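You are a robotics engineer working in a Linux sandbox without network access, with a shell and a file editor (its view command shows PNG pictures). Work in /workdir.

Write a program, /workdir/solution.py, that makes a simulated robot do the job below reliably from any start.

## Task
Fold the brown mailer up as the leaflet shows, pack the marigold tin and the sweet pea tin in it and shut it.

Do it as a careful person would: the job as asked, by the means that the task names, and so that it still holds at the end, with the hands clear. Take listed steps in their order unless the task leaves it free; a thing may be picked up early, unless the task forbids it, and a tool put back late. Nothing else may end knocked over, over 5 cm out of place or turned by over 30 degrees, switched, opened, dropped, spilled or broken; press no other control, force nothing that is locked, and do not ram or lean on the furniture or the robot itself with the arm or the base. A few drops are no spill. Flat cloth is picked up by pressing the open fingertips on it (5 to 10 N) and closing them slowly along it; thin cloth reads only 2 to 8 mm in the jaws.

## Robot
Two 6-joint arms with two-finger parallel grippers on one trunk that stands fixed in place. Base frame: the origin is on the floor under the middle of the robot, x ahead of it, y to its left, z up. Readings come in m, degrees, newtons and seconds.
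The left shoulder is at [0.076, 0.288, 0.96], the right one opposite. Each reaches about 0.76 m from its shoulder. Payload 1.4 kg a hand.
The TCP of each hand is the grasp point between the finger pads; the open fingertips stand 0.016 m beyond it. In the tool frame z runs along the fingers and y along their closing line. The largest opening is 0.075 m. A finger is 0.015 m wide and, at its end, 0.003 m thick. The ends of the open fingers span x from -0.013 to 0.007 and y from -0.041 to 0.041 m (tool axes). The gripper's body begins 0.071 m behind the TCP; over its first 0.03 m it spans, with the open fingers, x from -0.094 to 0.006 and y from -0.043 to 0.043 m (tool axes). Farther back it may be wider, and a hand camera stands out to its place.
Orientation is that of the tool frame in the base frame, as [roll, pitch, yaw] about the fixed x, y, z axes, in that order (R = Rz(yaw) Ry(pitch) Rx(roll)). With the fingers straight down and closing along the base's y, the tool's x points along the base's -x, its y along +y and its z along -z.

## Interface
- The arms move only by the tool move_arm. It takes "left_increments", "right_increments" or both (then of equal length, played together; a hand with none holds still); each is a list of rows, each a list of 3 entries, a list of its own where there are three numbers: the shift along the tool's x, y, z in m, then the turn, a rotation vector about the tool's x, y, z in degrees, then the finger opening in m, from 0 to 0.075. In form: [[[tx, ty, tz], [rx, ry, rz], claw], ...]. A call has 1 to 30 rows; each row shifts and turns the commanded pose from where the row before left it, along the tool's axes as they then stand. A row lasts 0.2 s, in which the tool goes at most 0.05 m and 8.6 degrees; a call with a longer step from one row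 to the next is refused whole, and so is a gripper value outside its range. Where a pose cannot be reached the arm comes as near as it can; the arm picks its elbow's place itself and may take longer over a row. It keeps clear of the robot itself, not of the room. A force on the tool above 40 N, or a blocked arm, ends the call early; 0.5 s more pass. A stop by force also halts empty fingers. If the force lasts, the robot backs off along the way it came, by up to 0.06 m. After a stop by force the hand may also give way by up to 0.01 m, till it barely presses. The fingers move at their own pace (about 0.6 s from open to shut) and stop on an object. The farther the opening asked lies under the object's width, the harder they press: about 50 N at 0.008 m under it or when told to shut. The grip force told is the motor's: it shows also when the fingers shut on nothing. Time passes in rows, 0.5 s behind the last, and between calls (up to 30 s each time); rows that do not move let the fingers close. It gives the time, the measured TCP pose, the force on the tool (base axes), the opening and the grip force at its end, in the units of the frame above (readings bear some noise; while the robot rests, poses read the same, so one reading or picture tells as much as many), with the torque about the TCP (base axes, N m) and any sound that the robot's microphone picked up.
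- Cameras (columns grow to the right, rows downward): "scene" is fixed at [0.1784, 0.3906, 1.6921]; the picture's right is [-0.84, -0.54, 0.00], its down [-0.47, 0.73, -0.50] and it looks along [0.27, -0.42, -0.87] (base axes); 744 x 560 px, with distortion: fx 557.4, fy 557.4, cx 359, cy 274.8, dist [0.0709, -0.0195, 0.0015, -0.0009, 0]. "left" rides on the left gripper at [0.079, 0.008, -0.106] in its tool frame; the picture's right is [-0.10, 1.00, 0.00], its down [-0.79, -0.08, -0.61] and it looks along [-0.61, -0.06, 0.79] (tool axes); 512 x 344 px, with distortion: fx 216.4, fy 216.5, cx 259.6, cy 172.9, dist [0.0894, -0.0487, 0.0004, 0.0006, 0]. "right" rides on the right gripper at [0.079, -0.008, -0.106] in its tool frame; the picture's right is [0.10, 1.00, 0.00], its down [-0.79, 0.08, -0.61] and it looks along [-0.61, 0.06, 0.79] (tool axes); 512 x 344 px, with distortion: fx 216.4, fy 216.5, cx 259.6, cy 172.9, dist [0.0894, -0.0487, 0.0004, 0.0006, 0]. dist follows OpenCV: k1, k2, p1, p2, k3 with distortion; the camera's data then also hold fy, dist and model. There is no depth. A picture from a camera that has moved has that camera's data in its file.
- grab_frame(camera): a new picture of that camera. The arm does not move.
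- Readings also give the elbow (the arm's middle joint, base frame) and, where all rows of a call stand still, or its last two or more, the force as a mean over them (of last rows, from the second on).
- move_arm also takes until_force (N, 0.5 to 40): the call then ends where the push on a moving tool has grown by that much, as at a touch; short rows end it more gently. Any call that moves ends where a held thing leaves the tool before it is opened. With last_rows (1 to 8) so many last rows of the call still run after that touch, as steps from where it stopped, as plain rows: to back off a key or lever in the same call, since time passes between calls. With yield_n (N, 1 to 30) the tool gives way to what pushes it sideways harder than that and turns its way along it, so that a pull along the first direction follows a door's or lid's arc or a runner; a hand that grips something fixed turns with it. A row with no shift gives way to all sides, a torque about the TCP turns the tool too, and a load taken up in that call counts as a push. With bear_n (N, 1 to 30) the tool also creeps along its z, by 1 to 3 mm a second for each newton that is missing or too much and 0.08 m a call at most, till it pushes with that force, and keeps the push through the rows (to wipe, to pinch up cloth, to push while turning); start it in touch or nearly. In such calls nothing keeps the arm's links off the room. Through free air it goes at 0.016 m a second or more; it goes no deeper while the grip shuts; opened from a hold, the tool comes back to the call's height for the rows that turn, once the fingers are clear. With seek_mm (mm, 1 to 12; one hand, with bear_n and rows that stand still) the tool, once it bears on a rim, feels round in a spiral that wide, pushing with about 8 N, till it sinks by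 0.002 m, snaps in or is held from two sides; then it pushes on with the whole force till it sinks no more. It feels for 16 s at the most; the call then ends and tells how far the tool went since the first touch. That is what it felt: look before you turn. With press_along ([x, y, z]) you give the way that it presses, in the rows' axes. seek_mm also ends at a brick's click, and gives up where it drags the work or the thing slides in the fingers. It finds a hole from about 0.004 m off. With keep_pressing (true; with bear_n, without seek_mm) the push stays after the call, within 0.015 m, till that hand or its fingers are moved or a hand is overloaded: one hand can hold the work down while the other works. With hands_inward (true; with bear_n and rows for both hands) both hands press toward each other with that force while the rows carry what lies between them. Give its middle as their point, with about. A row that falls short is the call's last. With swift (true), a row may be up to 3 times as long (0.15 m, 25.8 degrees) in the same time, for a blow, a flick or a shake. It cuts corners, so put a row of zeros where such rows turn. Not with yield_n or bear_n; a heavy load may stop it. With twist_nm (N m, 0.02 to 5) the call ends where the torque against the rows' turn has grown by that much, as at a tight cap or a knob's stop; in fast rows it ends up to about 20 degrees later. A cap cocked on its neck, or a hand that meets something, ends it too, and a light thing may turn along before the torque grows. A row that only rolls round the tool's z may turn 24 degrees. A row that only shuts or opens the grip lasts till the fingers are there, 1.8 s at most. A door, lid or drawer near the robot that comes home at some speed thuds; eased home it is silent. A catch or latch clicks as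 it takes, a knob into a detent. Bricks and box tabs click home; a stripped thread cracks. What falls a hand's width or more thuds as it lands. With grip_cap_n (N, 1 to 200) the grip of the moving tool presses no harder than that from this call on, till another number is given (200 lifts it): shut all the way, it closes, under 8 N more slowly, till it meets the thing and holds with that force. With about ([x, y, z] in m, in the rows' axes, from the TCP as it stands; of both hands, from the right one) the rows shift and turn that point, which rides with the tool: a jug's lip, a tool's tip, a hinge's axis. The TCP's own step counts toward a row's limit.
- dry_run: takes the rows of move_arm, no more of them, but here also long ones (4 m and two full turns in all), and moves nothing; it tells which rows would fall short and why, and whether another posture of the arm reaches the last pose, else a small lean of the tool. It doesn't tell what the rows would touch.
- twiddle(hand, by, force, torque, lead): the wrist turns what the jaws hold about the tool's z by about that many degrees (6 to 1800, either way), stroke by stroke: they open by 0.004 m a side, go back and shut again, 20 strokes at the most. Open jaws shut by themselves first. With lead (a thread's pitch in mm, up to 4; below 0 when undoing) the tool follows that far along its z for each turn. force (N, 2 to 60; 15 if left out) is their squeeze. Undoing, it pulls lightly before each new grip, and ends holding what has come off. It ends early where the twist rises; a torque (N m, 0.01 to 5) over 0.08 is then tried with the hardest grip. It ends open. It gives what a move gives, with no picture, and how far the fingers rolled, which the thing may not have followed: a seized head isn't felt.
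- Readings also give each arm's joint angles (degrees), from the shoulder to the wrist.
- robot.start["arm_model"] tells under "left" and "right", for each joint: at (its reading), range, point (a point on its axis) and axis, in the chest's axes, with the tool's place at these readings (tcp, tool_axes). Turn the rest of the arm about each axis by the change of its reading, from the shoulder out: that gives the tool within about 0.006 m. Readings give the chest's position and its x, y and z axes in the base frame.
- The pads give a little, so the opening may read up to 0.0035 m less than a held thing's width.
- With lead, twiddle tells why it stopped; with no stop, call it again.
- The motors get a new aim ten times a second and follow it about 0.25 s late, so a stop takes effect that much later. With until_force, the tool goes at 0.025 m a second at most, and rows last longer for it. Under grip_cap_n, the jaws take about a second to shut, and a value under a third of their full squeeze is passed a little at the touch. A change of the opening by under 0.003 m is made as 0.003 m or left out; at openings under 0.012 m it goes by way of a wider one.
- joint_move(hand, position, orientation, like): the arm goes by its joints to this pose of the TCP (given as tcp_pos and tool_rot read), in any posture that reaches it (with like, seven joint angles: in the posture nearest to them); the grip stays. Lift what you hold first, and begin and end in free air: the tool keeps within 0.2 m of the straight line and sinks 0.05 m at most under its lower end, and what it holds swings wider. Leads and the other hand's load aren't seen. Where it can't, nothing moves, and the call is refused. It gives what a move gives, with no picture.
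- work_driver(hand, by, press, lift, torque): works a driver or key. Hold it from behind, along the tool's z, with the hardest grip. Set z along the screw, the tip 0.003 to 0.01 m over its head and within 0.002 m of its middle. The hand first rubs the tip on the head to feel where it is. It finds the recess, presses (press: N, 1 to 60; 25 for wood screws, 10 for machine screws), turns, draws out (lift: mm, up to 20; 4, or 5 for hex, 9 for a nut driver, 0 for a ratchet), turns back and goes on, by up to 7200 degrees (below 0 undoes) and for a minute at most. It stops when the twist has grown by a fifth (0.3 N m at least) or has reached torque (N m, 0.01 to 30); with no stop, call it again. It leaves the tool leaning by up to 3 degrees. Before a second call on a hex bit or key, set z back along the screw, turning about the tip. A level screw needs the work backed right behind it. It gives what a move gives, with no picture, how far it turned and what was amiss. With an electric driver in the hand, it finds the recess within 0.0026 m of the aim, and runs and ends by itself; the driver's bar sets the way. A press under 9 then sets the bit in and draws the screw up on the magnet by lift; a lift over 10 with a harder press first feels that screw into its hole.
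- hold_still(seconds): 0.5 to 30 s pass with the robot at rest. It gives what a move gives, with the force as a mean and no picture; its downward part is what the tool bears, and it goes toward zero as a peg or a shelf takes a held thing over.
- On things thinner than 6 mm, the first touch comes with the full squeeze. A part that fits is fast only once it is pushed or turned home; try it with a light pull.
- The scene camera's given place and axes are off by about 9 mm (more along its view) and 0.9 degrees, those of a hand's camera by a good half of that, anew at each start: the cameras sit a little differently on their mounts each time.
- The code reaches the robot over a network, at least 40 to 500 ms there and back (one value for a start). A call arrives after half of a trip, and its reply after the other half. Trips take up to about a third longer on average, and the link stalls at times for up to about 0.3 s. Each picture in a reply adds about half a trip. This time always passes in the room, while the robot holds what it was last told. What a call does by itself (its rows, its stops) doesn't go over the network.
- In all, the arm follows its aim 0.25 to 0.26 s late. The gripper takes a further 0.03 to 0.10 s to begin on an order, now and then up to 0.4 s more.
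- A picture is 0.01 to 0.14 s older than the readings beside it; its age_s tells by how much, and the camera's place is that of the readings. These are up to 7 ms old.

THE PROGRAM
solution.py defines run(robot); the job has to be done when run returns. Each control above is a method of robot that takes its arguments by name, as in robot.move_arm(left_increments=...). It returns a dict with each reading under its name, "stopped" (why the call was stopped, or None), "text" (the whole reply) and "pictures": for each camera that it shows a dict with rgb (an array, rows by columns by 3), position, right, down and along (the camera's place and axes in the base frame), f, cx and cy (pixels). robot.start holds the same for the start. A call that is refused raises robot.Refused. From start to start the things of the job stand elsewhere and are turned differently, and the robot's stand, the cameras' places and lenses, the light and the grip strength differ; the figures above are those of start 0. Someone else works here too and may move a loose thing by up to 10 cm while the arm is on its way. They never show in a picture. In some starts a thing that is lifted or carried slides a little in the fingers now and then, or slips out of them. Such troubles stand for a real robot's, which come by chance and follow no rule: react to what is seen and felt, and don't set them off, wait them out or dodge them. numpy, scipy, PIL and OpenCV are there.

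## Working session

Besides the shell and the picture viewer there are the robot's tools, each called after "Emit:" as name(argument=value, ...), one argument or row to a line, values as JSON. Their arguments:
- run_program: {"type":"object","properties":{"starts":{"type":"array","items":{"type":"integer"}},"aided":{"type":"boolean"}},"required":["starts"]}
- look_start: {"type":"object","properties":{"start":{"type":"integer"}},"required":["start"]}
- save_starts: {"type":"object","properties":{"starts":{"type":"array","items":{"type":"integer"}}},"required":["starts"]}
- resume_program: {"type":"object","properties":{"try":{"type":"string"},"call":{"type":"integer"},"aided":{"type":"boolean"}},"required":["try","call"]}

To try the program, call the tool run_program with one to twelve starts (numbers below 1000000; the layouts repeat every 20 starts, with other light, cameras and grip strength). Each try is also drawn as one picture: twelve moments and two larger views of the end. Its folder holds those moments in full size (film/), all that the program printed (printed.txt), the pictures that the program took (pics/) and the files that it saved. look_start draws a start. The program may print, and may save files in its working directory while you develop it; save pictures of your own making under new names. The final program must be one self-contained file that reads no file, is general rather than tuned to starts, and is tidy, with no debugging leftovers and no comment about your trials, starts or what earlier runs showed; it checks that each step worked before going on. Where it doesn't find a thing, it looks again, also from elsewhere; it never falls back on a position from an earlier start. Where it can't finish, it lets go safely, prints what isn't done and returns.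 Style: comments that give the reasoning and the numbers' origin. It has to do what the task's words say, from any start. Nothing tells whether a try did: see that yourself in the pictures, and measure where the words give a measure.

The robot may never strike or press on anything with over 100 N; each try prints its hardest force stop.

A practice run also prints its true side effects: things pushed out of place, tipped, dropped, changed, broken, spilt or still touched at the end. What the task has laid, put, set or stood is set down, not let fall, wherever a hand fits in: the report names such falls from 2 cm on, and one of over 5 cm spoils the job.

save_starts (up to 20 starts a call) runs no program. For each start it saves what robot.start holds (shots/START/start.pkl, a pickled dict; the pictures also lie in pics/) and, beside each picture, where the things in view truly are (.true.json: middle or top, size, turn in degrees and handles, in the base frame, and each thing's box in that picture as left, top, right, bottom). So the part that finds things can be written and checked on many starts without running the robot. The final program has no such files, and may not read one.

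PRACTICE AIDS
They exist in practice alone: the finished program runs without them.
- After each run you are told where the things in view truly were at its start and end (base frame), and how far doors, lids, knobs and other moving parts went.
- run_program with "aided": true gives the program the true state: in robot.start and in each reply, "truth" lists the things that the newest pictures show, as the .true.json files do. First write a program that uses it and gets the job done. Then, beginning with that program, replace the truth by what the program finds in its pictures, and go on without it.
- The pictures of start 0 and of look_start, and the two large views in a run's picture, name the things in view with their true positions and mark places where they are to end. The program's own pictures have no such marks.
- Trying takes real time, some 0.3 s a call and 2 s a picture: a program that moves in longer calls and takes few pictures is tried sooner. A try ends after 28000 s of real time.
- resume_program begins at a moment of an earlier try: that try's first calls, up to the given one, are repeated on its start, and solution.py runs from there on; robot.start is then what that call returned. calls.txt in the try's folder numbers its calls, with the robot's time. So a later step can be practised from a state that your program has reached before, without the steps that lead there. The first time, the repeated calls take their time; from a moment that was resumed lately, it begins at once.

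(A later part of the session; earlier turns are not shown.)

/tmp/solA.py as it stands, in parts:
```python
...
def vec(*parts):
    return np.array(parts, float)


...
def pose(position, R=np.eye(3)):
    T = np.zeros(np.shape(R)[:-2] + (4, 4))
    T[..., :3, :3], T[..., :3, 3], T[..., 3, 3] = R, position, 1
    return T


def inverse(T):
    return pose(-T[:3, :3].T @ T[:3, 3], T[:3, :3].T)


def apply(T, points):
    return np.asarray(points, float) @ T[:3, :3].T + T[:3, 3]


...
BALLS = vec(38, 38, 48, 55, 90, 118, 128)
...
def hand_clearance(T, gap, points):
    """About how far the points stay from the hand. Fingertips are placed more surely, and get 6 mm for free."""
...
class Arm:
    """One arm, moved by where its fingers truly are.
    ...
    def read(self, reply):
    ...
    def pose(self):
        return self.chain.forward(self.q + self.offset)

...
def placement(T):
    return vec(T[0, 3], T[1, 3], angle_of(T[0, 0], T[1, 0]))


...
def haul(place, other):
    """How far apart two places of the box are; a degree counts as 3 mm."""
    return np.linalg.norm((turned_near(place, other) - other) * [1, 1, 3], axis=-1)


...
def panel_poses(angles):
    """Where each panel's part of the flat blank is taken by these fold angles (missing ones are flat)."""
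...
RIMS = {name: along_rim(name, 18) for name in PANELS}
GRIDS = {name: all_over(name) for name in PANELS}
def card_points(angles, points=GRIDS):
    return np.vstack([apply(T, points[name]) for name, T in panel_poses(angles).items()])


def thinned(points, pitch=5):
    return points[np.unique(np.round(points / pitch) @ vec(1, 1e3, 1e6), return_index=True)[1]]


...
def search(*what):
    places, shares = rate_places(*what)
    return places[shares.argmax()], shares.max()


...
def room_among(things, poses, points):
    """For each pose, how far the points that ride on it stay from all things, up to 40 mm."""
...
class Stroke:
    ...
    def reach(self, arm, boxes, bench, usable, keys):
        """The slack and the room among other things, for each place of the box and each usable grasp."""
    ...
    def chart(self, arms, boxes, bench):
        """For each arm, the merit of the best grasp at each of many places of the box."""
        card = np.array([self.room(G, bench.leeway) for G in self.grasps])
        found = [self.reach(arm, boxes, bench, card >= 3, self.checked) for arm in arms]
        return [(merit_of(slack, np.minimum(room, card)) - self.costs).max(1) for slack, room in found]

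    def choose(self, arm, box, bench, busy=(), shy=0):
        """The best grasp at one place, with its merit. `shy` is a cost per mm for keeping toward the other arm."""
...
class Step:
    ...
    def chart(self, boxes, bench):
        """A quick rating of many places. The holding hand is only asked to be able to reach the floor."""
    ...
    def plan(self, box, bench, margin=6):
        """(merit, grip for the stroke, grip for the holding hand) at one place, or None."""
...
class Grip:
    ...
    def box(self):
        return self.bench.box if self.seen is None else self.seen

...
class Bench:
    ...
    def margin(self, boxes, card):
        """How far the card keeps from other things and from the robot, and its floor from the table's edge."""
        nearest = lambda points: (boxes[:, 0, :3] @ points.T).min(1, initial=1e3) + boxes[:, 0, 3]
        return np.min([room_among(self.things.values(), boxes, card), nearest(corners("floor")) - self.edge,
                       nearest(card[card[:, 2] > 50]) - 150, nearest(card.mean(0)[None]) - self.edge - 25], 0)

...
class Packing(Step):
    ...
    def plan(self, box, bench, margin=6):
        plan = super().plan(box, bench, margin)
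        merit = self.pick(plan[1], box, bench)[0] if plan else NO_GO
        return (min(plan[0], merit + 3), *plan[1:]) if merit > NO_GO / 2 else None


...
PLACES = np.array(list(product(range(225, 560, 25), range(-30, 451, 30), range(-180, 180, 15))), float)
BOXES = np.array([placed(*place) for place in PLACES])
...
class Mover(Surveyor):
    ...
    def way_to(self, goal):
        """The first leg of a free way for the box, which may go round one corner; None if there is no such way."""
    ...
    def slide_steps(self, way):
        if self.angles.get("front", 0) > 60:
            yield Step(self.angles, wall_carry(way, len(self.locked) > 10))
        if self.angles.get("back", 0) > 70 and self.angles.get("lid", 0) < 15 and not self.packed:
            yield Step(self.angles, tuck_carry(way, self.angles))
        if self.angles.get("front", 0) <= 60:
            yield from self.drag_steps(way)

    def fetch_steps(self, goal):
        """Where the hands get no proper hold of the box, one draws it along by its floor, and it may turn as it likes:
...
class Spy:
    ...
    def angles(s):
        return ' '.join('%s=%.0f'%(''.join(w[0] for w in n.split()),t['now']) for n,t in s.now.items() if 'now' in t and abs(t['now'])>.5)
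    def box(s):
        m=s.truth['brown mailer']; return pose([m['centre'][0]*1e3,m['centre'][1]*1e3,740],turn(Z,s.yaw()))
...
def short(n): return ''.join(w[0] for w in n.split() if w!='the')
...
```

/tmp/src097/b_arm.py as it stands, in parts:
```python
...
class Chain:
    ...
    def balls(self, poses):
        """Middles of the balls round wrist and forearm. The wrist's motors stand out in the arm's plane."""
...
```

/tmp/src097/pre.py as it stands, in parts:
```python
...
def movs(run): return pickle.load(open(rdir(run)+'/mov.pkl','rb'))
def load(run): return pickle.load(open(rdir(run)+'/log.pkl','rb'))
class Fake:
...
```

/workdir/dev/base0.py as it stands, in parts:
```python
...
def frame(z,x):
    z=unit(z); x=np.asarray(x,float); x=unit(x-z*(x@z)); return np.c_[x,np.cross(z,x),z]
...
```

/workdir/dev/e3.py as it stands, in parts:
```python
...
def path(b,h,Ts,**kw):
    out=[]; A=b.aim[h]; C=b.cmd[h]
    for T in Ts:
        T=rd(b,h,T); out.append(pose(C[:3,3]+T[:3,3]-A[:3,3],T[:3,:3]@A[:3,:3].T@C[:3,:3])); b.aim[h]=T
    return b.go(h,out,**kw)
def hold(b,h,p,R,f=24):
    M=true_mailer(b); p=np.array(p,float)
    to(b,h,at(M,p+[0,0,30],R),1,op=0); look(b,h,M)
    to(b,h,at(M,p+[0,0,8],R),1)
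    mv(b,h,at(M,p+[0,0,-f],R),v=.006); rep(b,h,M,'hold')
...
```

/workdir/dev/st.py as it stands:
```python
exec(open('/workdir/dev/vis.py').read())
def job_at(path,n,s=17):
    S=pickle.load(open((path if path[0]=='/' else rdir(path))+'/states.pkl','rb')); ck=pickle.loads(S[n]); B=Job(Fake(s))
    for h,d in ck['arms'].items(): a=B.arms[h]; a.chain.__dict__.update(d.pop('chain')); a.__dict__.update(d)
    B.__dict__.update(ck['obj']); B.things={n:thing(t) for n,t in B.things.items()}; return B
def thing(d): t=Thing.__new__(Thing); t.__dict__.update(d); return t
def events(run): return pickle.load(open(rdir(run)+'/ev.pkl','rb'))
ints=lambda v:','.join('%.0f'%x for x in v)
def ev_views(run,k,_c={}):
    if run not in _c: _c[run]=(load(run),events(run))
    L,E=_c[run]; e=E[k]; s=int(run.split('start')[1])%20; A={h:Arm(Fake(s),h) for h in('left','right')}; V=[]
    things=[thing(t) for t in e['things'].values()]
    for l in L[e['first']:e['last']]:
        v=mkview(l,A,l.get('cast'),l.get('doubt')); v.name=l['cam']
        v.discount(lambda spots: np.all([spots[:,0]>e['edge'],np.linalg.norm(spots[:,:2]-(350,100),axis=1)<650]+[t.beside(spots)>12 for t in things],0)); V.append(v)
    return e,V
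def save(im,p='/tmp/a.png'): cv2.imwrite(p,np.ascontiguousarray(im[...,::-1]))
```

View /workdir/runs/098_start120/film.png

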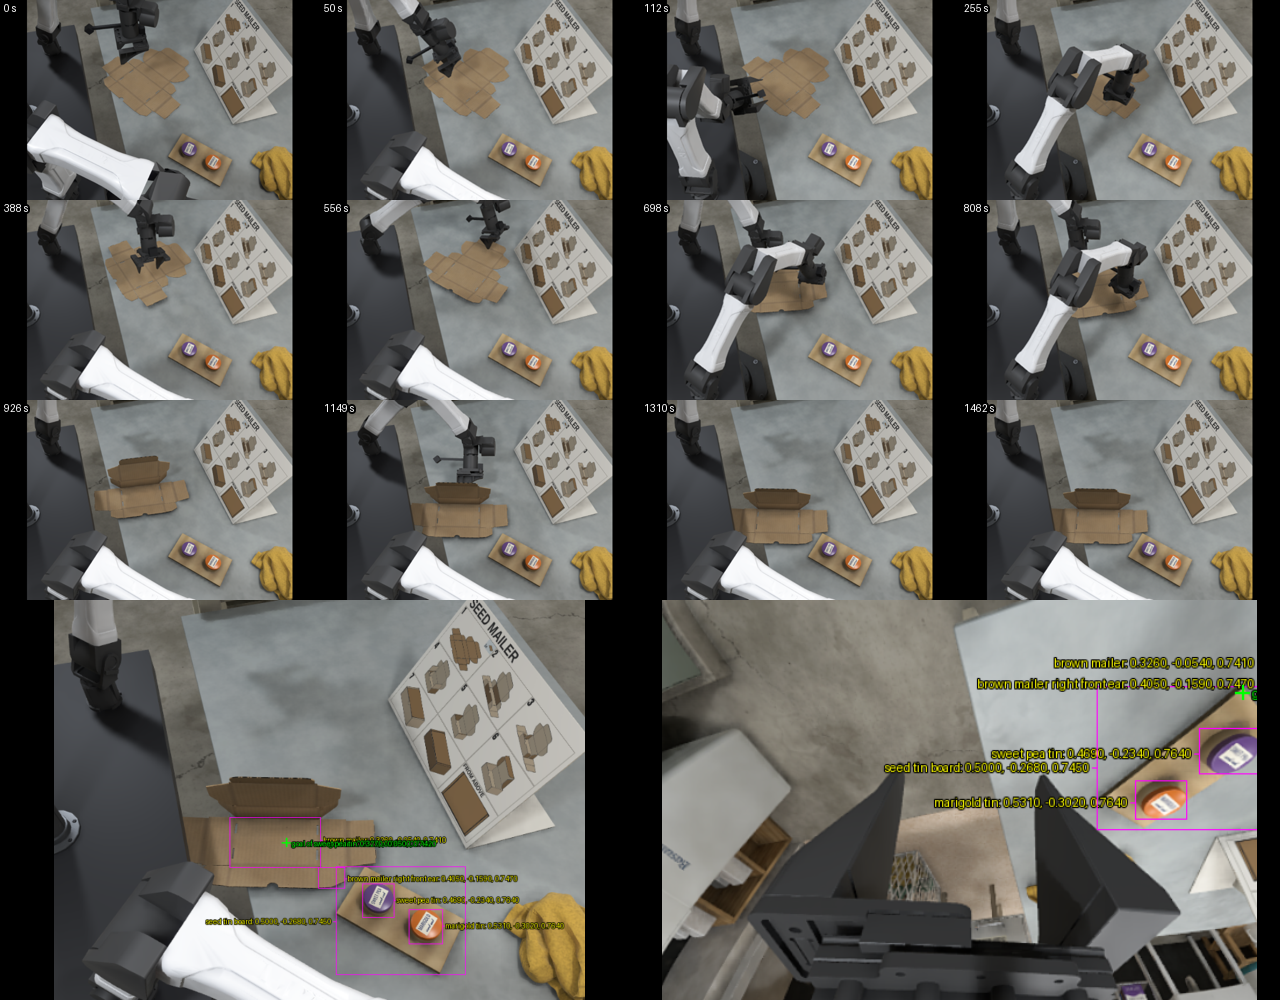

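```bash
cd /workdir; cat > /tmp/fw.py <<'E'
exec(open('/workdir/dev/st.py').read())
import re,glob,sys,os
for d in sorted(glob.glob('runs/09[018]*')+glob.glob('runs/08[6-9]*')):
    run=d.split('/')[1]
    if not os.path.exists(d+'/story.txt'): continue
    st=open(d+'/story.txt').read(); L=re.findall(r'(?:^|\n)(\d+) rfw(.*)',st)
    if not L: continue
    S=pickle.load(open(d+'/states.pkl','rb')); A=pickle.loads(S[int(L[0][0])])['obj']['angles']
    print(run[:3],run.split('t')[-1],'b%.0f l%.0f t%.0f'%(A['back'],A['lid'],A['tuck']),'n%d'%len(L),*re.findall(r'to [-\d,]+|[lr] \d+~?\d*',L[0][1]),'llb' if ' llb' in st else '','| leeways',*[t+w for t,l in re.findall(r'\n\d+ (\w+)(.*)',st) for w in set(re.findall(r'~\d+',l))])
E
python3 /tmp/fw.py; cat src/a_hand.py | sed -n 1,93p
```

```text
087 22 b88 l-9 t10 n1 to 325,240,15  | leeways
087 23 b91 l-10 t13 n1 to 475,90,-60  | leeways rbw~5
087 32 b89 l-7 t11 n1 r 10  | leeways frw~12 frw~12 frw~5
087 39 b88 l-2 t13 n1 to 475,150,-30  | leeways
088 40 b90 l-2 t14 n3 r 10  | leeways sbw~5 flw~5 frw~5 frw~5
088 42 b88 l-10 t8 n1 to 325,240,15 l 10 r 10  | leeways
088 43 b89 l-3 t14 n1 r 10  | leeways rlfi~5
088 44 b88 l-10 t12 n1 to 450,120,-60 l 30 r 10  | leeways frw~5
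088 45 b94 l-2 t18 n1 to 450,150,-45 l 20~5 to 450,150,-45 l 10~5 r 10~12  | leeways rfw~12 rfw~5
088 46 b91 l-10 t16 n1 to 450,180,-45 l 40 to 450,180,-45 l 0 to 450,180,-45 l 50 r 0  | leeways rbw~5 frw~5
088 47 b88 l-9 t8 n1 to 375,180,15 l 10 r 10  | leeways frw~5
088 50 b86 l-7 t11 n1 r 10  | leeways
088 53 b88 l-9 t11 n1 r 0  | leeways frw~5
088 56 b87 l-12 t21 n1 r 10  | leeways rbw~5 frw~5
089 62 b90 l-9 t10 n1 to 325,240,15 l 10 r 10  | leeways frw~5
089 63 b89 l-8 t13 n2 to 475,90,-60 l 50 l 0  | leeways frw~5
089 68 b90 l-9 t10 n1 r 10  | leeways frw~5
089 69 b85 l-9 t12 n3 r 0  | leeways rbw~5 frw~5
089 71 b92 l-10 t9 n2 r 10  | leeways frw~5
089 72 b87 l-1 t15 n1 r 10  | leeways frw~5 frw~5
089 74 b89 l-9 t11 n2 r 10  | leeways frw~5
089 75 b91 l-2 t19 n3 to 450,150,-60 l 20 r 0  | leeways frw~5 frw~5 frw~5 frw~5
089 78 b87 l-9 t12 n1 r 10  | leeways frw~12
089 79 b91 l-5 t10 n3 to 475,150,-45 l 40 to 475,150,-45 l 0 to 475,150,-45 l 24 r 30  | leeways frw~5 sl~12
090 80 b89 l-3 t16 n1 r 10  | leeways flw~5 flw~5 frw~5
090 81 b92 l-8 t13 n2 to 350,330,-15 l 0 to 350,330,-15 l 10 r 10  | leeways frw~12
090 82 b91 l-12 t16 n1 to 325,240,15 l 10 r 10  | leeways rbw~5 frw~12 frw~12
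090 83 b88 l-3 t13 n1 r 10  | leeways frw~5
090 84 b88 l-9 t12 n1 to 450,120,-60 l 30 r 10  | leeways frw~5
090 85 b92 l-7 t15 n2 to 475,150,-45 l 20 r 20  | leeways frw~5
090 86 b91 l-4 t13 n3 to 450,180,-45 l 20 to 450,180,-45 l 10 to 450,180,-45 l 20 r 10  | leeways rbw~5 rbw~5 frw~5 frw~5
090 87 b85 l-3 t14 n1 to 400,180,15 l 20 r 10  | leeways flw~5 frw~5 frw~5
090 90 b92 l-9 t12 n1 r 10  | leeways frw~5
090 93 b90 l-3 t11 n2 to 450,120,-60 l 20 r 10  | leeways frw~5 frw~5 frw~5
090 97 b90 l-2 t12 n2 r 0  | leeways
091 101 b92 l-2 t13 n2 to 325,330,-15 l 0 to 325,330,-15 l 0 r 10  | leeways rrfi~5 frw~5
091 102 b94 l-11 t11 n1 to 300,240,15 l 10 r 0  | leeways frw~12
091 108 b90 l-5 t16 n1 r 0  | leeways
091 109 b87 l-8 t8 n1 r 10  | leeways frw~5
091 111 b88 l-8 t12 n1 r 0  | leeways frw~5 frw~5
091 112 b92 l-2 t12 n2 r 10  | leeways frw~5 frw~5
091 115 b92 l-1 t13 n2 to 475,90,-60 l 10 to 475,90,-60 l 10 r 10  | leeways frw~5 frw~5
091 116 b86 l-8 t10 n1 to 450,180,-45 l 30 r 10  | leeways frw~5
091 117 b89 l-3 t15 n1 r 0  | leeways
091 118 b94 l-10 t13 n1 to 350,120,15 l 20 r 0  | leeways frw~5
091 119 b83 l2 t16 n2 to 475,150,-45 l 20 r 10  | leeways rbw~5 rrfi~5 flw~5 frw~5 frw~5 pspt~5
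098 120 b95 l-2 t16 n8 r 20~12  | leeways rfw~12 rfw~12 rfw~12 rfw~12
098 121 b87 l-9 t12 n1 to 325,240,15 l 10 to 325,240,15 l 10 r 10  | leeways frw~5
098 122 b94 l-10 t11 n1 to 325,240,15 l 10 r 10  | leeways frw~5
098 123 b95 l-1 t15 n8  | leeways rfw~12
098 125 b87 l-9 t12 n2 to 475,150,-60 l 30 r 0  | leeways rbw~5 frw~5
098 126 b82 l-2 t12 n1 to 450,180,-45 l 20 r 10  | leeways rbw~5 frw~5
098 127 b94 l-11 t11 n1 to 375,180,15 l 20 r 10  | leeways frw~5
098 128 b89 l-2 t16 n3 r 0  | leeways rfw~12 rfw~12
098 129 b90 l-2 t15 n1 r 10  | leeways frw~5 frw~5 frw~5
098 134 b85 l-2 t14 n1 to 325,150,0 l 20 r 10  | leeways frw~5 frw~5
098 137 b88 l-1 t16 n1 r 10  | leeways frw~5 sl~12


# ---- The shape of hand and arm ----

# The hand in the tool's frame, as blocks from corner to corner: body, motor with wrist, and camera on its stalk.
BLOCKS = np.array([[(-94, -43, -101), (7, 43, -71)], [(-80, -36, -205), (-8, 36, -101)],
                   [(0, -23, -122), (97, 23, -90)]], float)
HAND_CORNERS = np.array([corner for block in BLOCKS for corner in product(*block.T)] + [(0, 0, 16)])
# A finger flares out behind its tip: how far behind, how wide toward -x, and how thick.
FLARE = np.array([(0, 18, 33, 44, 57, 65), (6, 18, 32, 44, 65, 94), (2.3, 5, 9.5, 15, 25, 25)])
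# Radii of balls round the wrist's motors and up the forearm to the elbow, where the robot keeps its arms well apart.
BALLS = vec(38, 38, 48, 55, 90, 118, 128)
SPHERE = np.array([unit(p) for p in product((-1, 0, 1), repeat=3) if any(p)])
# The robot refuses moves that bring these balls (x, y, z, radius in the tool's frame) to its beam or its other wrist.
GUARD = np.array([(x, side * y, z, radius) for side in (-1, 1)
                  for x, y, z, radius in ((-2, 35, 2, 20), (-34, 33, -46, 34), (-82, 50, -63, 23),
                                          (-7, 45, -53, 27), (85, 0, -124, 28), (-37, 0, -182, 40))], float)
BEAM_POINTS = np.array(list(product(np.linspace(-90, 165, 8), np.linspace(-450, 450, 22), (815, 885))))
FINGER = 2.3    # thickness of a fingertip
NOTCH = 3.2     # the jaws take no smaller step than 3 mm
WEDGE = 55      # the lowest tilt at which the hand's body still clears the table


def off_beam(points):
    """How far points are from the robot's beam, from the feet of the arms on it, and from the space over its middle."""
    x, y, z = points[..., 0], abs(points[..., 1]), points[..., 2]
    out = np.stack([x - 155, y - 420, abs(z - 828) - 27], -1)
    beam = np.linalg.norm(np.maximum(out, 0), axis=-1) + np.minimum(out.max(-1), 0)
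    return np.min([beam, np.hypot(x - 76, y - 288) - 35, np.hypot(x, y) - 90], 0)


def guard_at(poses):
    return GUARD[:, :3] @ poses[:, :3, :3].transpose(0, 2, 1) + poses[:, None, :3, 3]


def arms_apart(one, other):
    """How far the guarded hand of each arm keeps from the other's wrist; an arm is given as poses and their balls."""
    return min((np.linalg.norm(guard_at(poses)[:, :, None] - balls[:, 2], axis=-1) - GUARD[:, 3:]).min() - 52
               for (poses, _), (_, balls) in ((one, other), (other, one)))


def jaws(out, tilt=0, lean=0, spin=0):
    """Tool axes for fingers that close along `out`, leant across that line and then tilted toward `out`."""
    upright = np.c_[np.cross(out, -Z), out, -Z] @ turn(Z, spin)
    return turn(np.cross(Z, out), tilt) @ turn(out, -lean) @ upright


def hand_clearance(T, gap, points):
    """About how far the points stay from the hand. Fingertips are placed more surely, and get 6 mm for free."""
    local = (points - T[:3, 3]) @ T[:3, :3]
    local = local[abs(local[:, 1]) < 80]
    blocks = np.maximum(BLOCKS[:, :1] - local, local - BLOCKS[:, 1:]).max(2)
    x, y, back = local[:, 0], abs(local[:, 1]) - gap / 2, 16 - local[:, 2]
    wide, thick = (np.interp(back, FLARE[0], part) for part in FLARE[1:])
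    fingers = np.max([-back, back - 87, x - 7, 0.75 * (-x - wide), -y, 0.9 * (y - thick)], 0)
    fingers = np.where(fingers > 0, fingers + np.interp(back, (20, 60), (6, 0)), fingers - 3)
    return min(blocks.min(initial=37), fingers.min(initial=37))


def stride(A, B):
    """How far the farthest moving corner of the hand goes from one pose to another."""
    return np.linalg.norm(apply(A - B, HAND_CORNERS), axis=1).max()


def wrist_clearance(balls, points, table):
    """How far the points and the table stay from wrist and forearm."""
    nearest = np.linalg.norm(points[:, None] - balls, axis=2).min(0, initial=200)
    return (np.minimum(nearest, balls[:, 2] - table) - BALLS).min()


def block_points(count):
    return [np.array(list(product(*np.linspace(low, high, count).T))) for low, high in BLOCKS]


@cache
def hand_points(gap, count=5):
    """Points all over the hand, `count` along each edge of its blocks."""
    return np.vstack(block_points(count) + [(x, side * (gap / 2 + thick), 16 - back) for side in (-1, 1)
                                            for back, wide, thick in FLARE.T
                                            for x in np.linspace(7, -wide, 2 + int(wide * count / 75))])


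def arm_points(T, gap, balls):
    return np.vstack([apply(T, hand_points(gap))] + [middle + radius * SPHERE for middle, radius in zip(balls, BALLS)])


def hand_parts(gap):
    """The hand as convex parts, each given by points on it: body, motor, fingers and, last, the camera."""
    body, motor, camera = block_points(5)
    flare = np.vstack([FLARE.T, FLARE.T[-1] + 22 * X])
    fingers = [np.array([(x, side * (gap / 2 + y), 17 - back) for back, wide, thick in flare[k:k + 2]
                         for x in (8, -wide - 2) for y in (-1.5, thick + 2)]) for side in (-1, 1) for k in range(6)]
    return [body * [1, 1.1, 1], motor, *fingers, camera]
```

```bash
cd /workdir; grep -h " llb\| sl.*b=" runs/0[6-9]*/story.txt | grep llb | cut -c1-200 | head; for r in 088_start40 089_start75 089_start79 090_start86 089_start69 090_start85 090_start93 090_start97 091_start101 091_start112 091_start115 091_start119 098_start125; do grep -h " rfw" runs/$r/story.txt | head -2 | sed 's/;to [-0-9,]* ;[lr] [0-9~]* ;[0-9]* 0\.[0-9]*//g' | cut -c1-150; done; ls runs/098_start128/film; ls runs/098_start128/pics | grep png | sed -n 95,112p | tr '\n' ' '
```

```text
277 rfw ;r 10 ;! there is no free way for the left hand ['begin', 'begin', 'come'] ;23 0.88 |
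286 rfw ;r 10 ;! there is no free way for the left hand ['begin', 'begin', 'come'] ;24 0.87 |
305 rfw  b=86 t=20 | ;r 0 ;! the right arm stopped: row 7 (row 7: the arm would meet the other arm;short by 0.005 m and 1.0 degrees) ['raise_wall', 'o
346 rfw  |  | ;r 0 ;! the right arm stopped: row 8 (row 8: the arm would meet the other arm;short by 0.005 m and 1.0 degrees) ['raise_wall', 'overfold
320 rfw  b=86 |  |  b=82 | ;r 30 ;34 0.79 f=34 | slid22
401 rfw ;r 10 ;! the right arm stopped: row 28 (row 28: the arm would meet the other arm;short by 0.012 m and 2.0 degrees) ['begin', 'begin', 'come'] 
402 rfw  |  b=86 |  | ;r 10 ;45 0.82 f=33 | slid21
475 rfw ;r 10 ;! the right arm stopped: row 29 (row 29: the arm would meet the other arm;short by 0.005 m and 1.0 degrees) ['begin', 'begin', 'come'] 
274 rfw ;r 0 ;21 0.86 |
301 rfw ;r 0 ;24 0.86 |
259 rfw  b=88 t=16 | ;r 20 ;! the right arm stopped: stopped in row 20 (right hand): the force on the tool passed its limit at 40 N (the rea ['raise_w
305 rfw ;r 10 ;26 0.80 f=89 lfe=-37 ri=14 rfe=-37 |
295 rfw  b=84 | ;r 10 ;! the right arm stopped: stopped in row 18 (right hand): the force on the tool passed its limit at 42 N (the rea ['raise_wall',
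341 rfw ;r 20 ;29 0.82 f=95 lfe=-43 rfe=-43 |
350 rfw ;r 0 ;! the right arm stopped: row 10 (row 10: the arm would meet the other arm;short by 0.006 m and 0.0 degrees) ['raise_wall', 'overfold', '
379 rfw ;r 20 ;35 0.86 f=91 lfe=-38 rfe=-38 |
476 rfw   b=83 slid17 ;r 10 ;55 0.80 f=33
531 rfw ;r 0 ;58 0.83 f=90 t=20 rfe=-36 lfe=-37
287 rfw ;r 10 ;! there is no free way for the left hand ['begin', 'begin', 'come'] ;22 0.88
294 rfw  ;r 10 ;27 0.88 f=91 b=87 rfe=-38 lfe=-38
529 rfw  b=86 slid13  ;r 10 ;! the right arm stopped: row 9 (row 9: the arm would meet the other arm;short by 0.007 m and 1.0 degrees) ['raise_wall', 
588 rfw ;r 10 ;65 0.90 f=87 rfe=-36 lfe=-35
338 rfw  ;r 10 ;32 0.88 f=54 slid17
382 rfw ;r 10 ;35 0.84 f=89 b=78 rfe=-35 lfe=-36
270 rfw  ;r 0 ;! the right arm stopped: stopped in row 20 (right hand): the force on the tool passed its limit at 40 N (the rea ['raise_wall', 'overfo
311 rfw ;r 10 ;26 0.83 f=87 rfe=-36 lfe=-35
00_0s.png
01_88s.png
02_234s.png
03_429s.png
04_673s.png
05_814s.png
06_1083s.png
07_1317s.png
08_1530s.png
09_1645s.png
10_1754s.png
11_1807s.png
451_left.png 464_left.png 467_right.png 471_scene.png 474_right.png 482_right.png 486_left.png 488_scene.png 491_right.png 495_left.png 508_left.png 511_right.png 515_scene.png 518_right.png 526_right.png 530_left.png 532_scene.png 534_left.png 
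```

```bash
cd /workdir; cat > /tmp/d124.py <<'E'
exec(open('/workdir/dev/st.py').read())
B=job_at('098_start124',228,4); B.leeway=0; goal=vec(400,180,15); now=placement(B.box)
card=thinned(card_points(B.angles,RIMS),8); print(ints(now),'margin',B.margin(B.box[None],card),{n:round(room_among([t],B.box[None],card)[0]) for n,t in B.things.items()},{short(k):round(v) for k,v in B.angles.items()})
way=B.way_to(goal); print(way and [ints(placement(B.box@T)) for T in way[::4]+way[-1:]])
def why(step):
    o=['m%.0f'%B.margin(B.box[None],step.stroke.rim)[0]]
    for st,arm in((step.stroke,'left'),(step.hold or step.stroke,'right')):
        (sl,),(ro,)=st.reach(B.arms[arm],B.box[None],B,True,st.keys); o.append('%s slack%.0f room%.0f merit%.0f'%(arm[0],sl.max(),ro.max(),st.choose(B.arms[arm],B.box,B)[0]))
    return ' '.join(o)
for c in(len(way),len(way)//2,2):
    for step in B.slide_steps(way[:c]): print(c,ints(step.stroke.keys[0].frame[:2,3]),ints(step.hold.keys[0].frame[:2,3]),why(step))
for w,step in list(B.fetch_steps(goal))[:6]: print('fetch',ints(placement(B.box@w[-1])),why(step))
E
python3 /tmp/d124.py; grep -h "survey\|pff\|ptf" runs/090_start84/story.txt | cut -c1-200
```

```text
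362,136,-117 margin [-25.] {'leaflet': -25, 'marigold tin': 40, 'sweet pea tin': 40, 'board': 14} {'f': 15, 'ri': 19, 'li': 12}
['362,138,-112', '360,142,-94', '357,146,-76', '353,149,-58', '350,150,-45']
16 -115,0 115,0 m-25 l slack19 room34 merit11 r slack19 room34 merit10
16 -105,75 115,0 m-25 l slack24 room34 merit12 r slack20 room34 merit11
16 -50,130 115,0 m-25 l slack34 room34 merit12 r slack20 room34 merit11
8 -115,0 115,0 m-25 l slack33 room34 merit12 r slack28 room34 merit12
8 -115,0 105,75 m-25 l slack33 room34 merit12 r slack26 room29 merit11
8 -105,75 115,0 m-25 l slack38 room34 merit12 r slack28 room34 merit12
2 -115,0 105,75 m-25 l slack42 room34 merit12 r slack34 room34 merit12
2 -50,-35 105,75 m-25 l slack40 room34 merit12 r slack34 room34 merit12
2 -115,0 115,0 m-25 l slack42 room34 merit12 r slack28 room34 merit12
survey 76 364,140,-117 edge 210 l 839,253,-2 mt 484,-135,0 spt 398,-100,0 b 441,-122,-112 scene 4
156 pff ;l 0 ;7 0.93 f=14 |
181 ptf ;to 375,150,15 ;l 0 ;10 0.96 | slid20 ;l 0 ;12 0.97 t=16 |
```

```bash
cd /workdir; cat > /tmp/lidm.py <<'E'
exec(open('/workdir/dev/st.py').read())
import sys
B=job_at('098_start120',326,0); B.leeway=0
for name in sys.argv[1:]:
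    t=[t for t in B.tasks if short(t.name.replace('the ',''))==name][0]; o=[]
    for back,lid in ((92,-2),(90,-9),(90,-15),(90,-22)):
        A={**t.before,'back':back,'lid':lid,'tuck':12}
        if name=='sbw': A['back']=76
        step=t.step(A); ch=step.chart(BOXES,B); best=(-99,None)
        for _ in range(6):
            k=ch.argmax(); p=step.plan(BOXES[k],B); ch[haul(PLACES,PLACES[k])<70]=-99
            o.append('%.0f'%p[0] if p else 'x')
        o.append('|')
    print(name,*o,flush=True)
E
export OMP_NUM_THREADS=1; (timeout 550 python3 /tmp/lidm.py rfw flbei frbei flfei sbw > /tmp/h0.txt & timeout 550 python3 /tmp/lidm.py  rlf rlfi flw frw bt > /tmp/h1.txt; wait); cat /tmp/h0.txt /tmp/h1.txt
```

```text
rfw 9 9 9 9 9 9 | 10 10 10 10 10 10 | 10 10 10 10 10 10 | 10 10 10 10 10 10 |
flbei 7 6 5 7 6 6 | 10 9 10 9 9 6 | 10 9 10 9 9 6 | 9 8 9 8 9 5 |
frbei 6 5 4 3 0 x | 9 7 6 5 x 2 | 10 7 6 5 x 2 | 9 6 4 x x -0 |
flfei 3 1 3 3 0 2 | 3 1 3 3 0 2 | 3 1 3 3 0 2 | 3 1 3 3 0 2 |
sbw 6 6 6 6 6 6 | 8 8 8 8 8 8 | 8 8 8 8 8 8 | 9 9 9 9 9 9 |
rlf 7 7 7 4 6 6 | 9 9 7 9 8 9 | 10 10 10 10 9 7 | 10 10 10 10 10 9 |
rlfi 0 0 x x x 1 | 1 1 1 x x 1 | 2 2 2 2 x 2 | 2 2 2 2 2 2 |
flw x x 8 x 8 8 | 8 12 6 12 12 12 | 8 12 12 12 11 x | 4 -0 -1 4 -2 -3 |
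frw x x x x x x | 7 8 x x x x | 9 6 8 8 x x | 2 x -4 x x x |
bt 10 9 9 10 9 x | 10 9 x 9 x x | x x x 9 x x | x x x 9 x x |
```

```bash
cd /workdir; cat > /tmp/hl.py <<'E'
exec(open('/workdir/dev/st.py').read())
import re,glob,sys,os
rows=[]
for d in sorted(glob.glob('runs/09[018]*')):
    run=d.split('/')[1]; st=open(d+'/story.txt').read(); L=re.findall(r'(?:^|\n)(\d+) rfw(.*)',st); K=re.findall(r'(?:^|\n)(\d+) rbw(.*)',st)
    if not L or len(K)!=1: continue
    n1=int(L[0][0]); B=job_at(run,n1,int(run.split('t')[-1])%20); E=[e for e in events(run) if e['n']<n1 and e['kind']=='aim']; box=E[-2]['seen']
    m=[m for m in movs(run) if E[-2]['n']<m['n']<=E[-1]['n']]; h=m[0]['hand'][0]; a=B.arms[h]; a.read(m[-1]['r']); T=inverse(box)@a.pose()@pose(a.extra*Z)
    lim=max(s for s in range(100,164) if hand_clearance(T,0,np.vstack([apply(panel_poses(dict(back=163,lid=s-163,tuck=0))[n],GRIDS[n]) for n in('lid','tuck')]))>0 or s==100)
    rows.append((round(B.angles['lid']),'b%.0f'%B.angles['back'],'lim',lim,'tip',ints(apply(T,16*Z)[:2]),'back',ints(-100*T[:3,2]),'x',ints(100*T[:3,0])))
for r in sorted(rows): print(*r)
E
python3 /tmp/hl.py; cat src/e_things.py | sed -n 1,92p | grep -n -A22 "def find_leaflet"; grep -n -A14 "^def rate_places\|^def search" src/e_flat.py
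```

```text
-12 b91 lim 136 tip 1,-25 back -1,-81,59 x -100,1,0
-11 b94 lim 141 tip -2,-37 back -0,-80,60 x -100,1,1
-11 b94 lim 141 tip 0,-37 back -1,-81,59 x -100,1,0
-10 b94 lim 137 tip 35,-37 back 20,-78,59 x -97,-25,0
-10 b94 lim 141 tip -2,-38 back -0,-81,59 x -100,1,1
-9 b87 lim 137 tip 37,-37 back 20,-78,60 x -97,-25,0
-9 b88 lim 141 tip 0,-37 back -1,-81,59 x -100,1,-0
-9 b92 lim 141 tip -1,-38 back -0,-81,59 x -100,1,1
-8 b86 lim 137 tip 34,-38 back 21,-78,59 x -97,-25,1
-8 b87 lim 141 tip 1,-38 back -1,-81,59 x -100,1,0
-8 b88 lim 141 tip 38,-37 back -2,-81,59 x -100,1,-1
-7 b92 lim 141 tip 35,-39 back -0,-81,59 x -100,1,1
-5 b90 lim 141 tip 37,-38 back -2,-80,60 x -100,2,-1
-3 b85 lim 141 tip 0,-38 back -0,-81,59 x -100,1,1
-3 b88 lim 140 tip 2,-36 back -1,-80,59 x -100,1,-0
-3 b89 lim 141 tip 1,-37 back -1,-81,59 x -100,1,0
-3 b89 lim 141 tip 3,-38 back -1,-80,59 x -100,1,-1
-3 b90 lim 141 tip 0,-39 back -1,-81,59 x -100,1,-0
-2 b82 lim 137 tip -36,-28 back -0,-80,60 x -100,0,-0
-2 b85 lim 138 tip 30,-41 back 22,-78,59 x -97,-26,2
-2 b89 lim 141 tip 38,-39 back -3,-80,60 x -100,2,-1
-2 b90 lim 141 tip -0,-38 back 0,-81,59 x -100,1,1
-2 b90 lim 141 tip -3,-39 back -0,-81,59 x -100,1,1
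-2 b92 lim 138 tip -38,-39 back -21,-78,59 x 96,-27,-1
-2 b92 lim 141 tip 36,-37 back -0,-81,59 x -100,1,1
-2 b95 lim 141 tip -0,-37 back -0,-81,59 x -100,1,1
-1 b88 lim 137 tip 34,-37 back 21,-78,58 x -97,-26,1
-1 b95 lim 137 tip 31,-39 back 21,-78,59 x -97,-26,1
2 b83 lim 137 tip -34,-26 back -1,-80,59 x -100,1,-1
68:def find_leaflet(views, near):
69-    """The middle of the leaflet's foot, or None. The sheet is 434 mm wide and leans back by 30 degrees;
70-    its nine drawings, 138 mm apart and 88 above each other, are darker than the paper between them."""
71-    on_sheet = lambda spots: [((up + b) * sin(30), across + a, (up + b) * cos(30))
72-                              for across in (-138, 0, 138) for up in (50, 138, 226) for a, b in spots]
73-    marks = pattern(on_sheet(list(product((-18, 0, 18), (-14, 4)))),
74-                    on_sheet([(-62, -24), (62, -24), (-62, 8), (62, 8), (50, 36)]))
75-    place, share = narrow_down(views, lambda view: -np.clip(view.light, -0.8, 0.6) * view.known, marks, near,
76-                               ((150, 210, 32), (15, 21, 8)), ((15, 18, 6), (5, 6, 2)))
77-    return placed(*place) if share > 0.2 else None
78-
79-
80-def find_edge(views, blank):
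81-    """The x of the table's near edge: the line before the blank's middle where most views change from smooth grey."""
82-    xs, ys = blank[0] - np.arange(80, 230, 2.0), np.arange(-350, 351, 10.0)
83-    best = 0, xs[0]
84-    for slant in np.arange(-0.06, 0.061, 0.01):
85-        spots, total = grid(xs, blank[1] + ys, TABLE) + np.outer(slant * ys, X), 0
86-        for view in views:
87-            light, warmth, known = (read_at(image, view.pixels(spots + vec(-4, 4, 12)[:, None, None, None] * X))
88-                                    for image in (view.light, view.warmth, view.known))
89-            step = np.minimum(abs(np.diff(light, axis=0)) + 2 * abs(np.diff(warmth, axis=0)), 0.25)
90-            total += ((step[0] - step[1]) * (known.min(0) > 0.9) * (abs(warmth[1]) < 0.12) * (warmth[0] < 0.35)).sum(1)
```

```bash
cd /workdir; cat > /tmp/v128.py <<'E'
exec(open('/workdir/dev/st.py').read())
run='098_start128'; L=load(run); E=events(run); ims=[]
for l in L:
    if 310<l['n']<320: ims.append(cv2.resize(l['pic']['rgb'],(600,420))); print(l['n'],l['cam'])
ims+= [ims[0]*0]*(4-len(ims)); save(np.vstack([np.hstack(ims[:2]),np.hstack(ims[2:4])]))
B=job_at(run,310,8); box=B.box; P=apply(box,card_points(B.angles))
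for m in movs(run):
    if 310<m['n']<318:
        h=(m['hand'] or [h])[0]; a=B.arms[h]; a.read(m['r']); T=a.pose(); t=inverse(box)@T; balls=a.chain.balls(T[None])[0]
        print(m['n'],h,'tip',ints(apply(t,16*Z)),'back',ints(-100*t[:3,2]),'x',ints(100*t[:3,0]),'F',ints(a.force),'hand %.0f'%hand_clearance(T,0,P[P[:,2]>760]),'balls',ints(np.linalg.norm(P[:,None]-balls,axis=2).min(0)-BALLS),[ints(p) for p in apply(inverse(box),balls[:4])])
E
python3 /tmp/v128.py; grep -n -A14 "def balls" src/b_arm.py
```

```text
313 left
317 right
318 scene
311 left tip 50,100,203 back -3,-5,100 x -99,-12,-3 F -5,2,-2 hand 37 balls 166,180,215,209,177,155,165 ['134,90,387', '166,86,388', '88,96,460', '25,105,461']
312 left tip 1,16,80 back 12,-14,98 x -99,-2,12 F -1,-1,3 hand 6 balls 61,83,91,101,90,91,120 ['107,-27,246', '137,-40,241', '78,-13,327', '26,9,355']
314 left tip -11,34,10 back 13,-14,98 x -99,1,13 F -2,2,2 hand -7 balls 28,48,22,43,47,60,99 ['97,-9,176', '127,-21,170', '68,3,256', '24,21,298']
315 left tip -10,35,3 back 13,-13,98 x -99,1,13 F -3,1,10 hand -8 balls 28,44,16,37,41,56,95 ['99,-7,168', '129,-19,163', '69,5,249', '26,22,292']
316 right tip 13,-107,45 back -2,-82,57 x -100,2,0 F -0,0,2 hand 37 balls 178,189,220,267,288,299,329 ['79,-237,180', '98,-222,202', '15,-289,204', '-2,-303,263']
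62:    def balls(self, poses):
63-        """Middles of the balls round wrist and forearm. The wrist's motors stand out in the arm's plane."""
64-        wrist = poses[..., :3, 3] + poses[..., :3, :3] @ self.wrist
65-        ahead = (wrist - self.upright[0]) * [1, 1, 0]
66-        ahead /= np.linalg.norm(ahead, axis=-1, keepdims=True)
67-        pitch = angle_of(poses[..., 2, 2], (poses[..., :3, 2] * ahead).sum(-1))[..., None]
68-        along, outward = sin(pitch) * ahead + cos(pitch) * Z, sin(pitch) * Z - cos(pitch) * ahead
69-        foot, shoulder, top = self.upright[:3]
70-        lift = self.rough(poses)[0][..., 1:2]
71-        upper_arm = (top - shoulder)[2] * (sin(lift) * ahead + cos(lift) * Z)
72-        elbow = vec(*foot[:2], shoulder[2]) + (shoulder - foot)[0] * ahead + upper_arm
73-        forearm = np.linspace(wrist - 74 * along, elbow, 5)
74-        return np.stack([wrist + 45 * outward, wrist + 78 * outward, *forearm], -2)
75-
76-    def guard_room(self, q):
--
173:    def balls_in(self, frame, T):
174-        return apply(inverse(frame), self.chain.balls(frame @ T))
175-
176-    def command_for(self, q, push):
177-        lead = np.where(self.way > 0, self.lead[1], self.lead[-1]) * abs(self.way)
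178-        J = self.chain.jacobian(q)[1]
179-        torque = np.degrees(J[:3].T) @ push[:3] / 1000 + J[3:].T @ push[3:]
180-        return self.chain.forward(q + lead + torque / self.STIFFNESS)
181-
182-    def orders_to(self, T, gap, force, step, swing):
183-        """The (command, opening) pairs that lead to a pose where the fingertips exert a force."""
184-        orders, last = [], self.goal()
185-        push = np.r_[force, np.cross(16 * T[:3, 2], force) / 1000]
186-        count = max(pieces(last, T, step + 0.05, swing + 0.05), int(np.linalg.norm(push - self.push) / 3))
187-        for k in range(1, count + 1):
```

View /tmp/a.png

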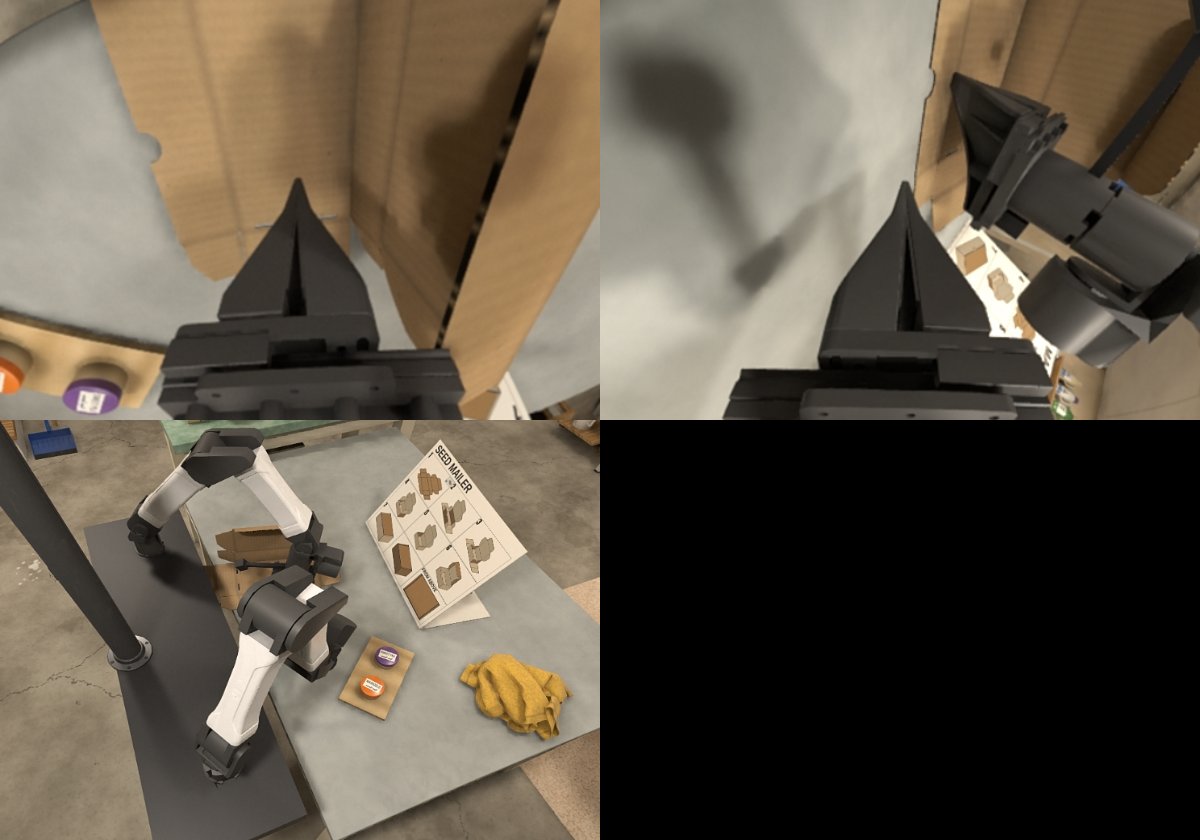

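```bash
cd /workdir; cat src/e_flat.py | sed -n 1,60p; grep -n -A12 "^def narrow_down\|^def pattern" src/e_things.py; cat > /tmp/lf.py <<'E'
exec(open('/workdir/dev/st.py').read())
import glob,re
D=[]
for d in sorted(glob.glob('runs/09[018]*')+glob.glob('runs/08[6-9]*')):
    run=d.split('/')[1]
    try:
        st=open(d+'/story.txt').read(); m=re.search(r'survey (\d+) .* l ([-\d,]+)',st); n=int(m[1]); s=int(run.split('t')[-1])%20; L=[l for l in load(run) if l['n']<=n]; B=job_at(run,n,s)
    except Exception as e: continue
    A={h:Arm(Fake(s),h) for h in('left','right')}; l=[l for l in L if l['cam']=='scene'][-1]
    D.append((run,s,m[2],B.box,[{k:v for k,v in l.items()}]))
pickle.dump(D,open('/tmp/lf.pkl','wb'))
for s in range(20): print(s,*[d[2] for d in D if d[1]==s])
E
python3 /tmp/lf.py; grep -h "^survey" runs/0{86,87,88,89,90,91,98}*/story.txt | wc -l;  for s in $(seq 0 19); do echo -n "$s: "; for d in runs/0{86,87,88,89,90,91,98}*; do n=${d##*start}; [ $((n%20)) = $s ] && grep -h "^survey" $d/story.txt | grep -o " l [-0-9,]*" | tr -d '\n'; done; echo; done
```

```text
# ---- Searching pictures, and calibrating on the flat blank ----


def fingertip_marks(gap):
    """The fingertips' corners that stand highest in the hand camera's picture, in the tool's frame."""
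    return np.array([[6.2, side * (gap / 2 + 1.2), 16] for side in (-1, 1)])


def find_fingertip(picture, near):
    """The top of the dark finger that reaches up to about this pixel, or None."""
    grey = picture["rgb"].astype(np.float32).mean(2)
    x, y = np.round(near).astype(int)
    patch = cv2.resize(grey[y - 16:y + 26, x - 16:x + 16], None, fx=4, fy=4, interpolation=cv2.INTER_CUBIC)
    dark, light = np.percentile(patch[-24:], 12), np.median(patch[:24])
    labels = cv2.connectedComponents((patch < (dark + light) / 2).astype(np.uint8))[1]
    if light < 1.4 * dark or not labels[-1].any():
        return None
    finger = labels == np.bincount(labels[-1][labels[-1] > 0]).argmax()
    top = np.argmax(finger.sum(1) >= 6)
    if top == 0:
        return None
    return vec(x - 16 + (np.nonzero(finger[top:top + 6])[1].mean() + 0.5) / 4 - 0.5, y - 16 + top / 4 - 0.5)


def calibrate(shots, touches, box):
    """Fits the arms' joint offsets, camera mounts and finger lengths, and returns the flat blank's place
    with how many mm each shot is left off.

    A shot is (arm, joints, camera as seen in the blank's frame, its information, fingertips' marks and pixels,
    picture), a touch is (arm, joints, the tool's point that was on the card).
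    """
    arms = list(dict.fromkeys(shot[0] for shot in shots))
    # How far joints, camera mounts and fingers may be off, going by the errors that the robot's description gives.
    spread = np.tile([1.5, 1.5, 1.5, 2.5, 2.5, 2.5, 4, 4, 4, 0.7, 0.7, 0.7, 2], len(arms))

    def misses(x):
        for arm, own in zip(arms, x[3:].reshape(-1, 13)):
            arm.offset, arm.mount, arm.extra = own[:6], nudge(arm.given_mount, own[6:12]), own[12]
        out = [x[3:] / spread]
        for arm, q, camera, weights, marks, pixels, picture in shots:
            out.append(weights @ difference(arm.chain.forward(q + arm.offset) @ arm.mount, placed(*x[:3]) @ camera))
            out.append((project(picture, arm.mount, marks) - pixels).ravel() / 1.5)
        for arm, q, point in touches:
            out.append([(apply(arm.chain.forward(q + arm.offset), point + arm.extra * Z)[2] - TABLE - CARD) / 0.3])
        return np.concatenate(out)

    first = [placement(box)] + [np.r_[arm.offset, difference(arm.given_mount, arm.mount), arm.extra] for arm in arms]
    best = least_squares(misses, np.concatenate(first), loss="soft_l1", f_scale=2).x
    misses(best)
    box = placed(*best[:3])
    seen = [arm.chain.forward(q + arm.offset) @ arm.mount @ inverse(camera) for arm, q, camera, *_ in shots]
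    return box, [np.linalg.norm(apply(T, FLAT) - apply(box, FLAT), axis=1).mean() for T in seen]
12:def pattern(inside, outside):
13-    """Points for `search`, with signs that make a perfect match come to 1 in each view."""
14-    counts = np.array([len(inside), len(outside)])
15-    return np.vstack([inside, outside]), np.repeat(counts.sum() / counts * [1, -1], counts)
16-
17-
18:def narrow_down(views, image, marks, place, *stages):
19-    for spans, steps in stages:
20-        place, share = search(views, image, marks[0], place, spans, steps, marks[1])
21-    return place, share
22-
23-
24-def lid_colours(name, view):
25-    """Pictures that are 1 on a tin's lid. The sweet pea's is purple. The marigold's is orange: redder than yellow
26-    cloth, and warmer than card, though by how much depends on the exposure."""
27-    if name == "marigold tin":
28-        red = np.clip((view.redness - 0.28 * view.warmth) / 0.07, 0, 1)
29-        return [red * np.clip((view.warmth - level) / 0.17, 0, 1) for level in (0.4, 0.57, 0.76)]
30-    purple = np.clip((view.redness - 0.42 * view.warmth - 0.14) / 0.12, 0, 1)
0 879,44,0
1 737,190,-14
2 800,202,-14
3 887,255,16
4 773,-27,-18
5 839,115,0
6 929,252,4
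7 867,29,-16
8 843,101,-6
9 863,175,8
10
11
12
13
14 811,162,-2
15
16
17 898,117,-4
18
19
61
0:  l 879,46,0 l 890,43,2 l 879,44,0
1:  l 739,182,-18 l 737,196,-14 l 737,190,-14 l 737,190,-14
2:  l 799,212,-14 l 796,212,-14 l 794,204,-16 l 799,206,-14 l 800,206,-14 l 800,202,-14
3:  l 880,255,18 l 887,256,16 l 883,246,16 l 883,246,16 l 887,255,16
4:  l 839,259,-2 l 839,253,-2 l 773,-27,-18
5:  l 874,35,18 l 978,133,-4 l 839,115,0
6:  l 928,261,6 l 929,260,6 l 934,258,4 l 929,252,4
7:  l 891,174,-12 l 905,158,-14 l 867,29,-16
8:  l 874,73,-6 l 851,82,-8 l 843,101,-6
9:  l 843,174,8 l 848,183,6 l 863,175,8
10:  l 766,136,2 l 762,159,0
11:  l 835,103,4 l 834,108,2
12:  l 793,109,2 l 793,115,4 l 798,107,4
13:  l 861,-84,-4 l 822,102,-2
14:  l 824,143,-2 l 811,162,-2
15:  l 878,93,-10 l 883,92,-10
16:  l 825,48,-18 l 834,29,-18
17:  l 903,145,-2 l 907,104,-6 l 898,117,-4
18:  l 803,129,0 l 801,138,-4
19:  l 975,207,0 l 977,211,0 l 977,210,2 l 976,211,0
```

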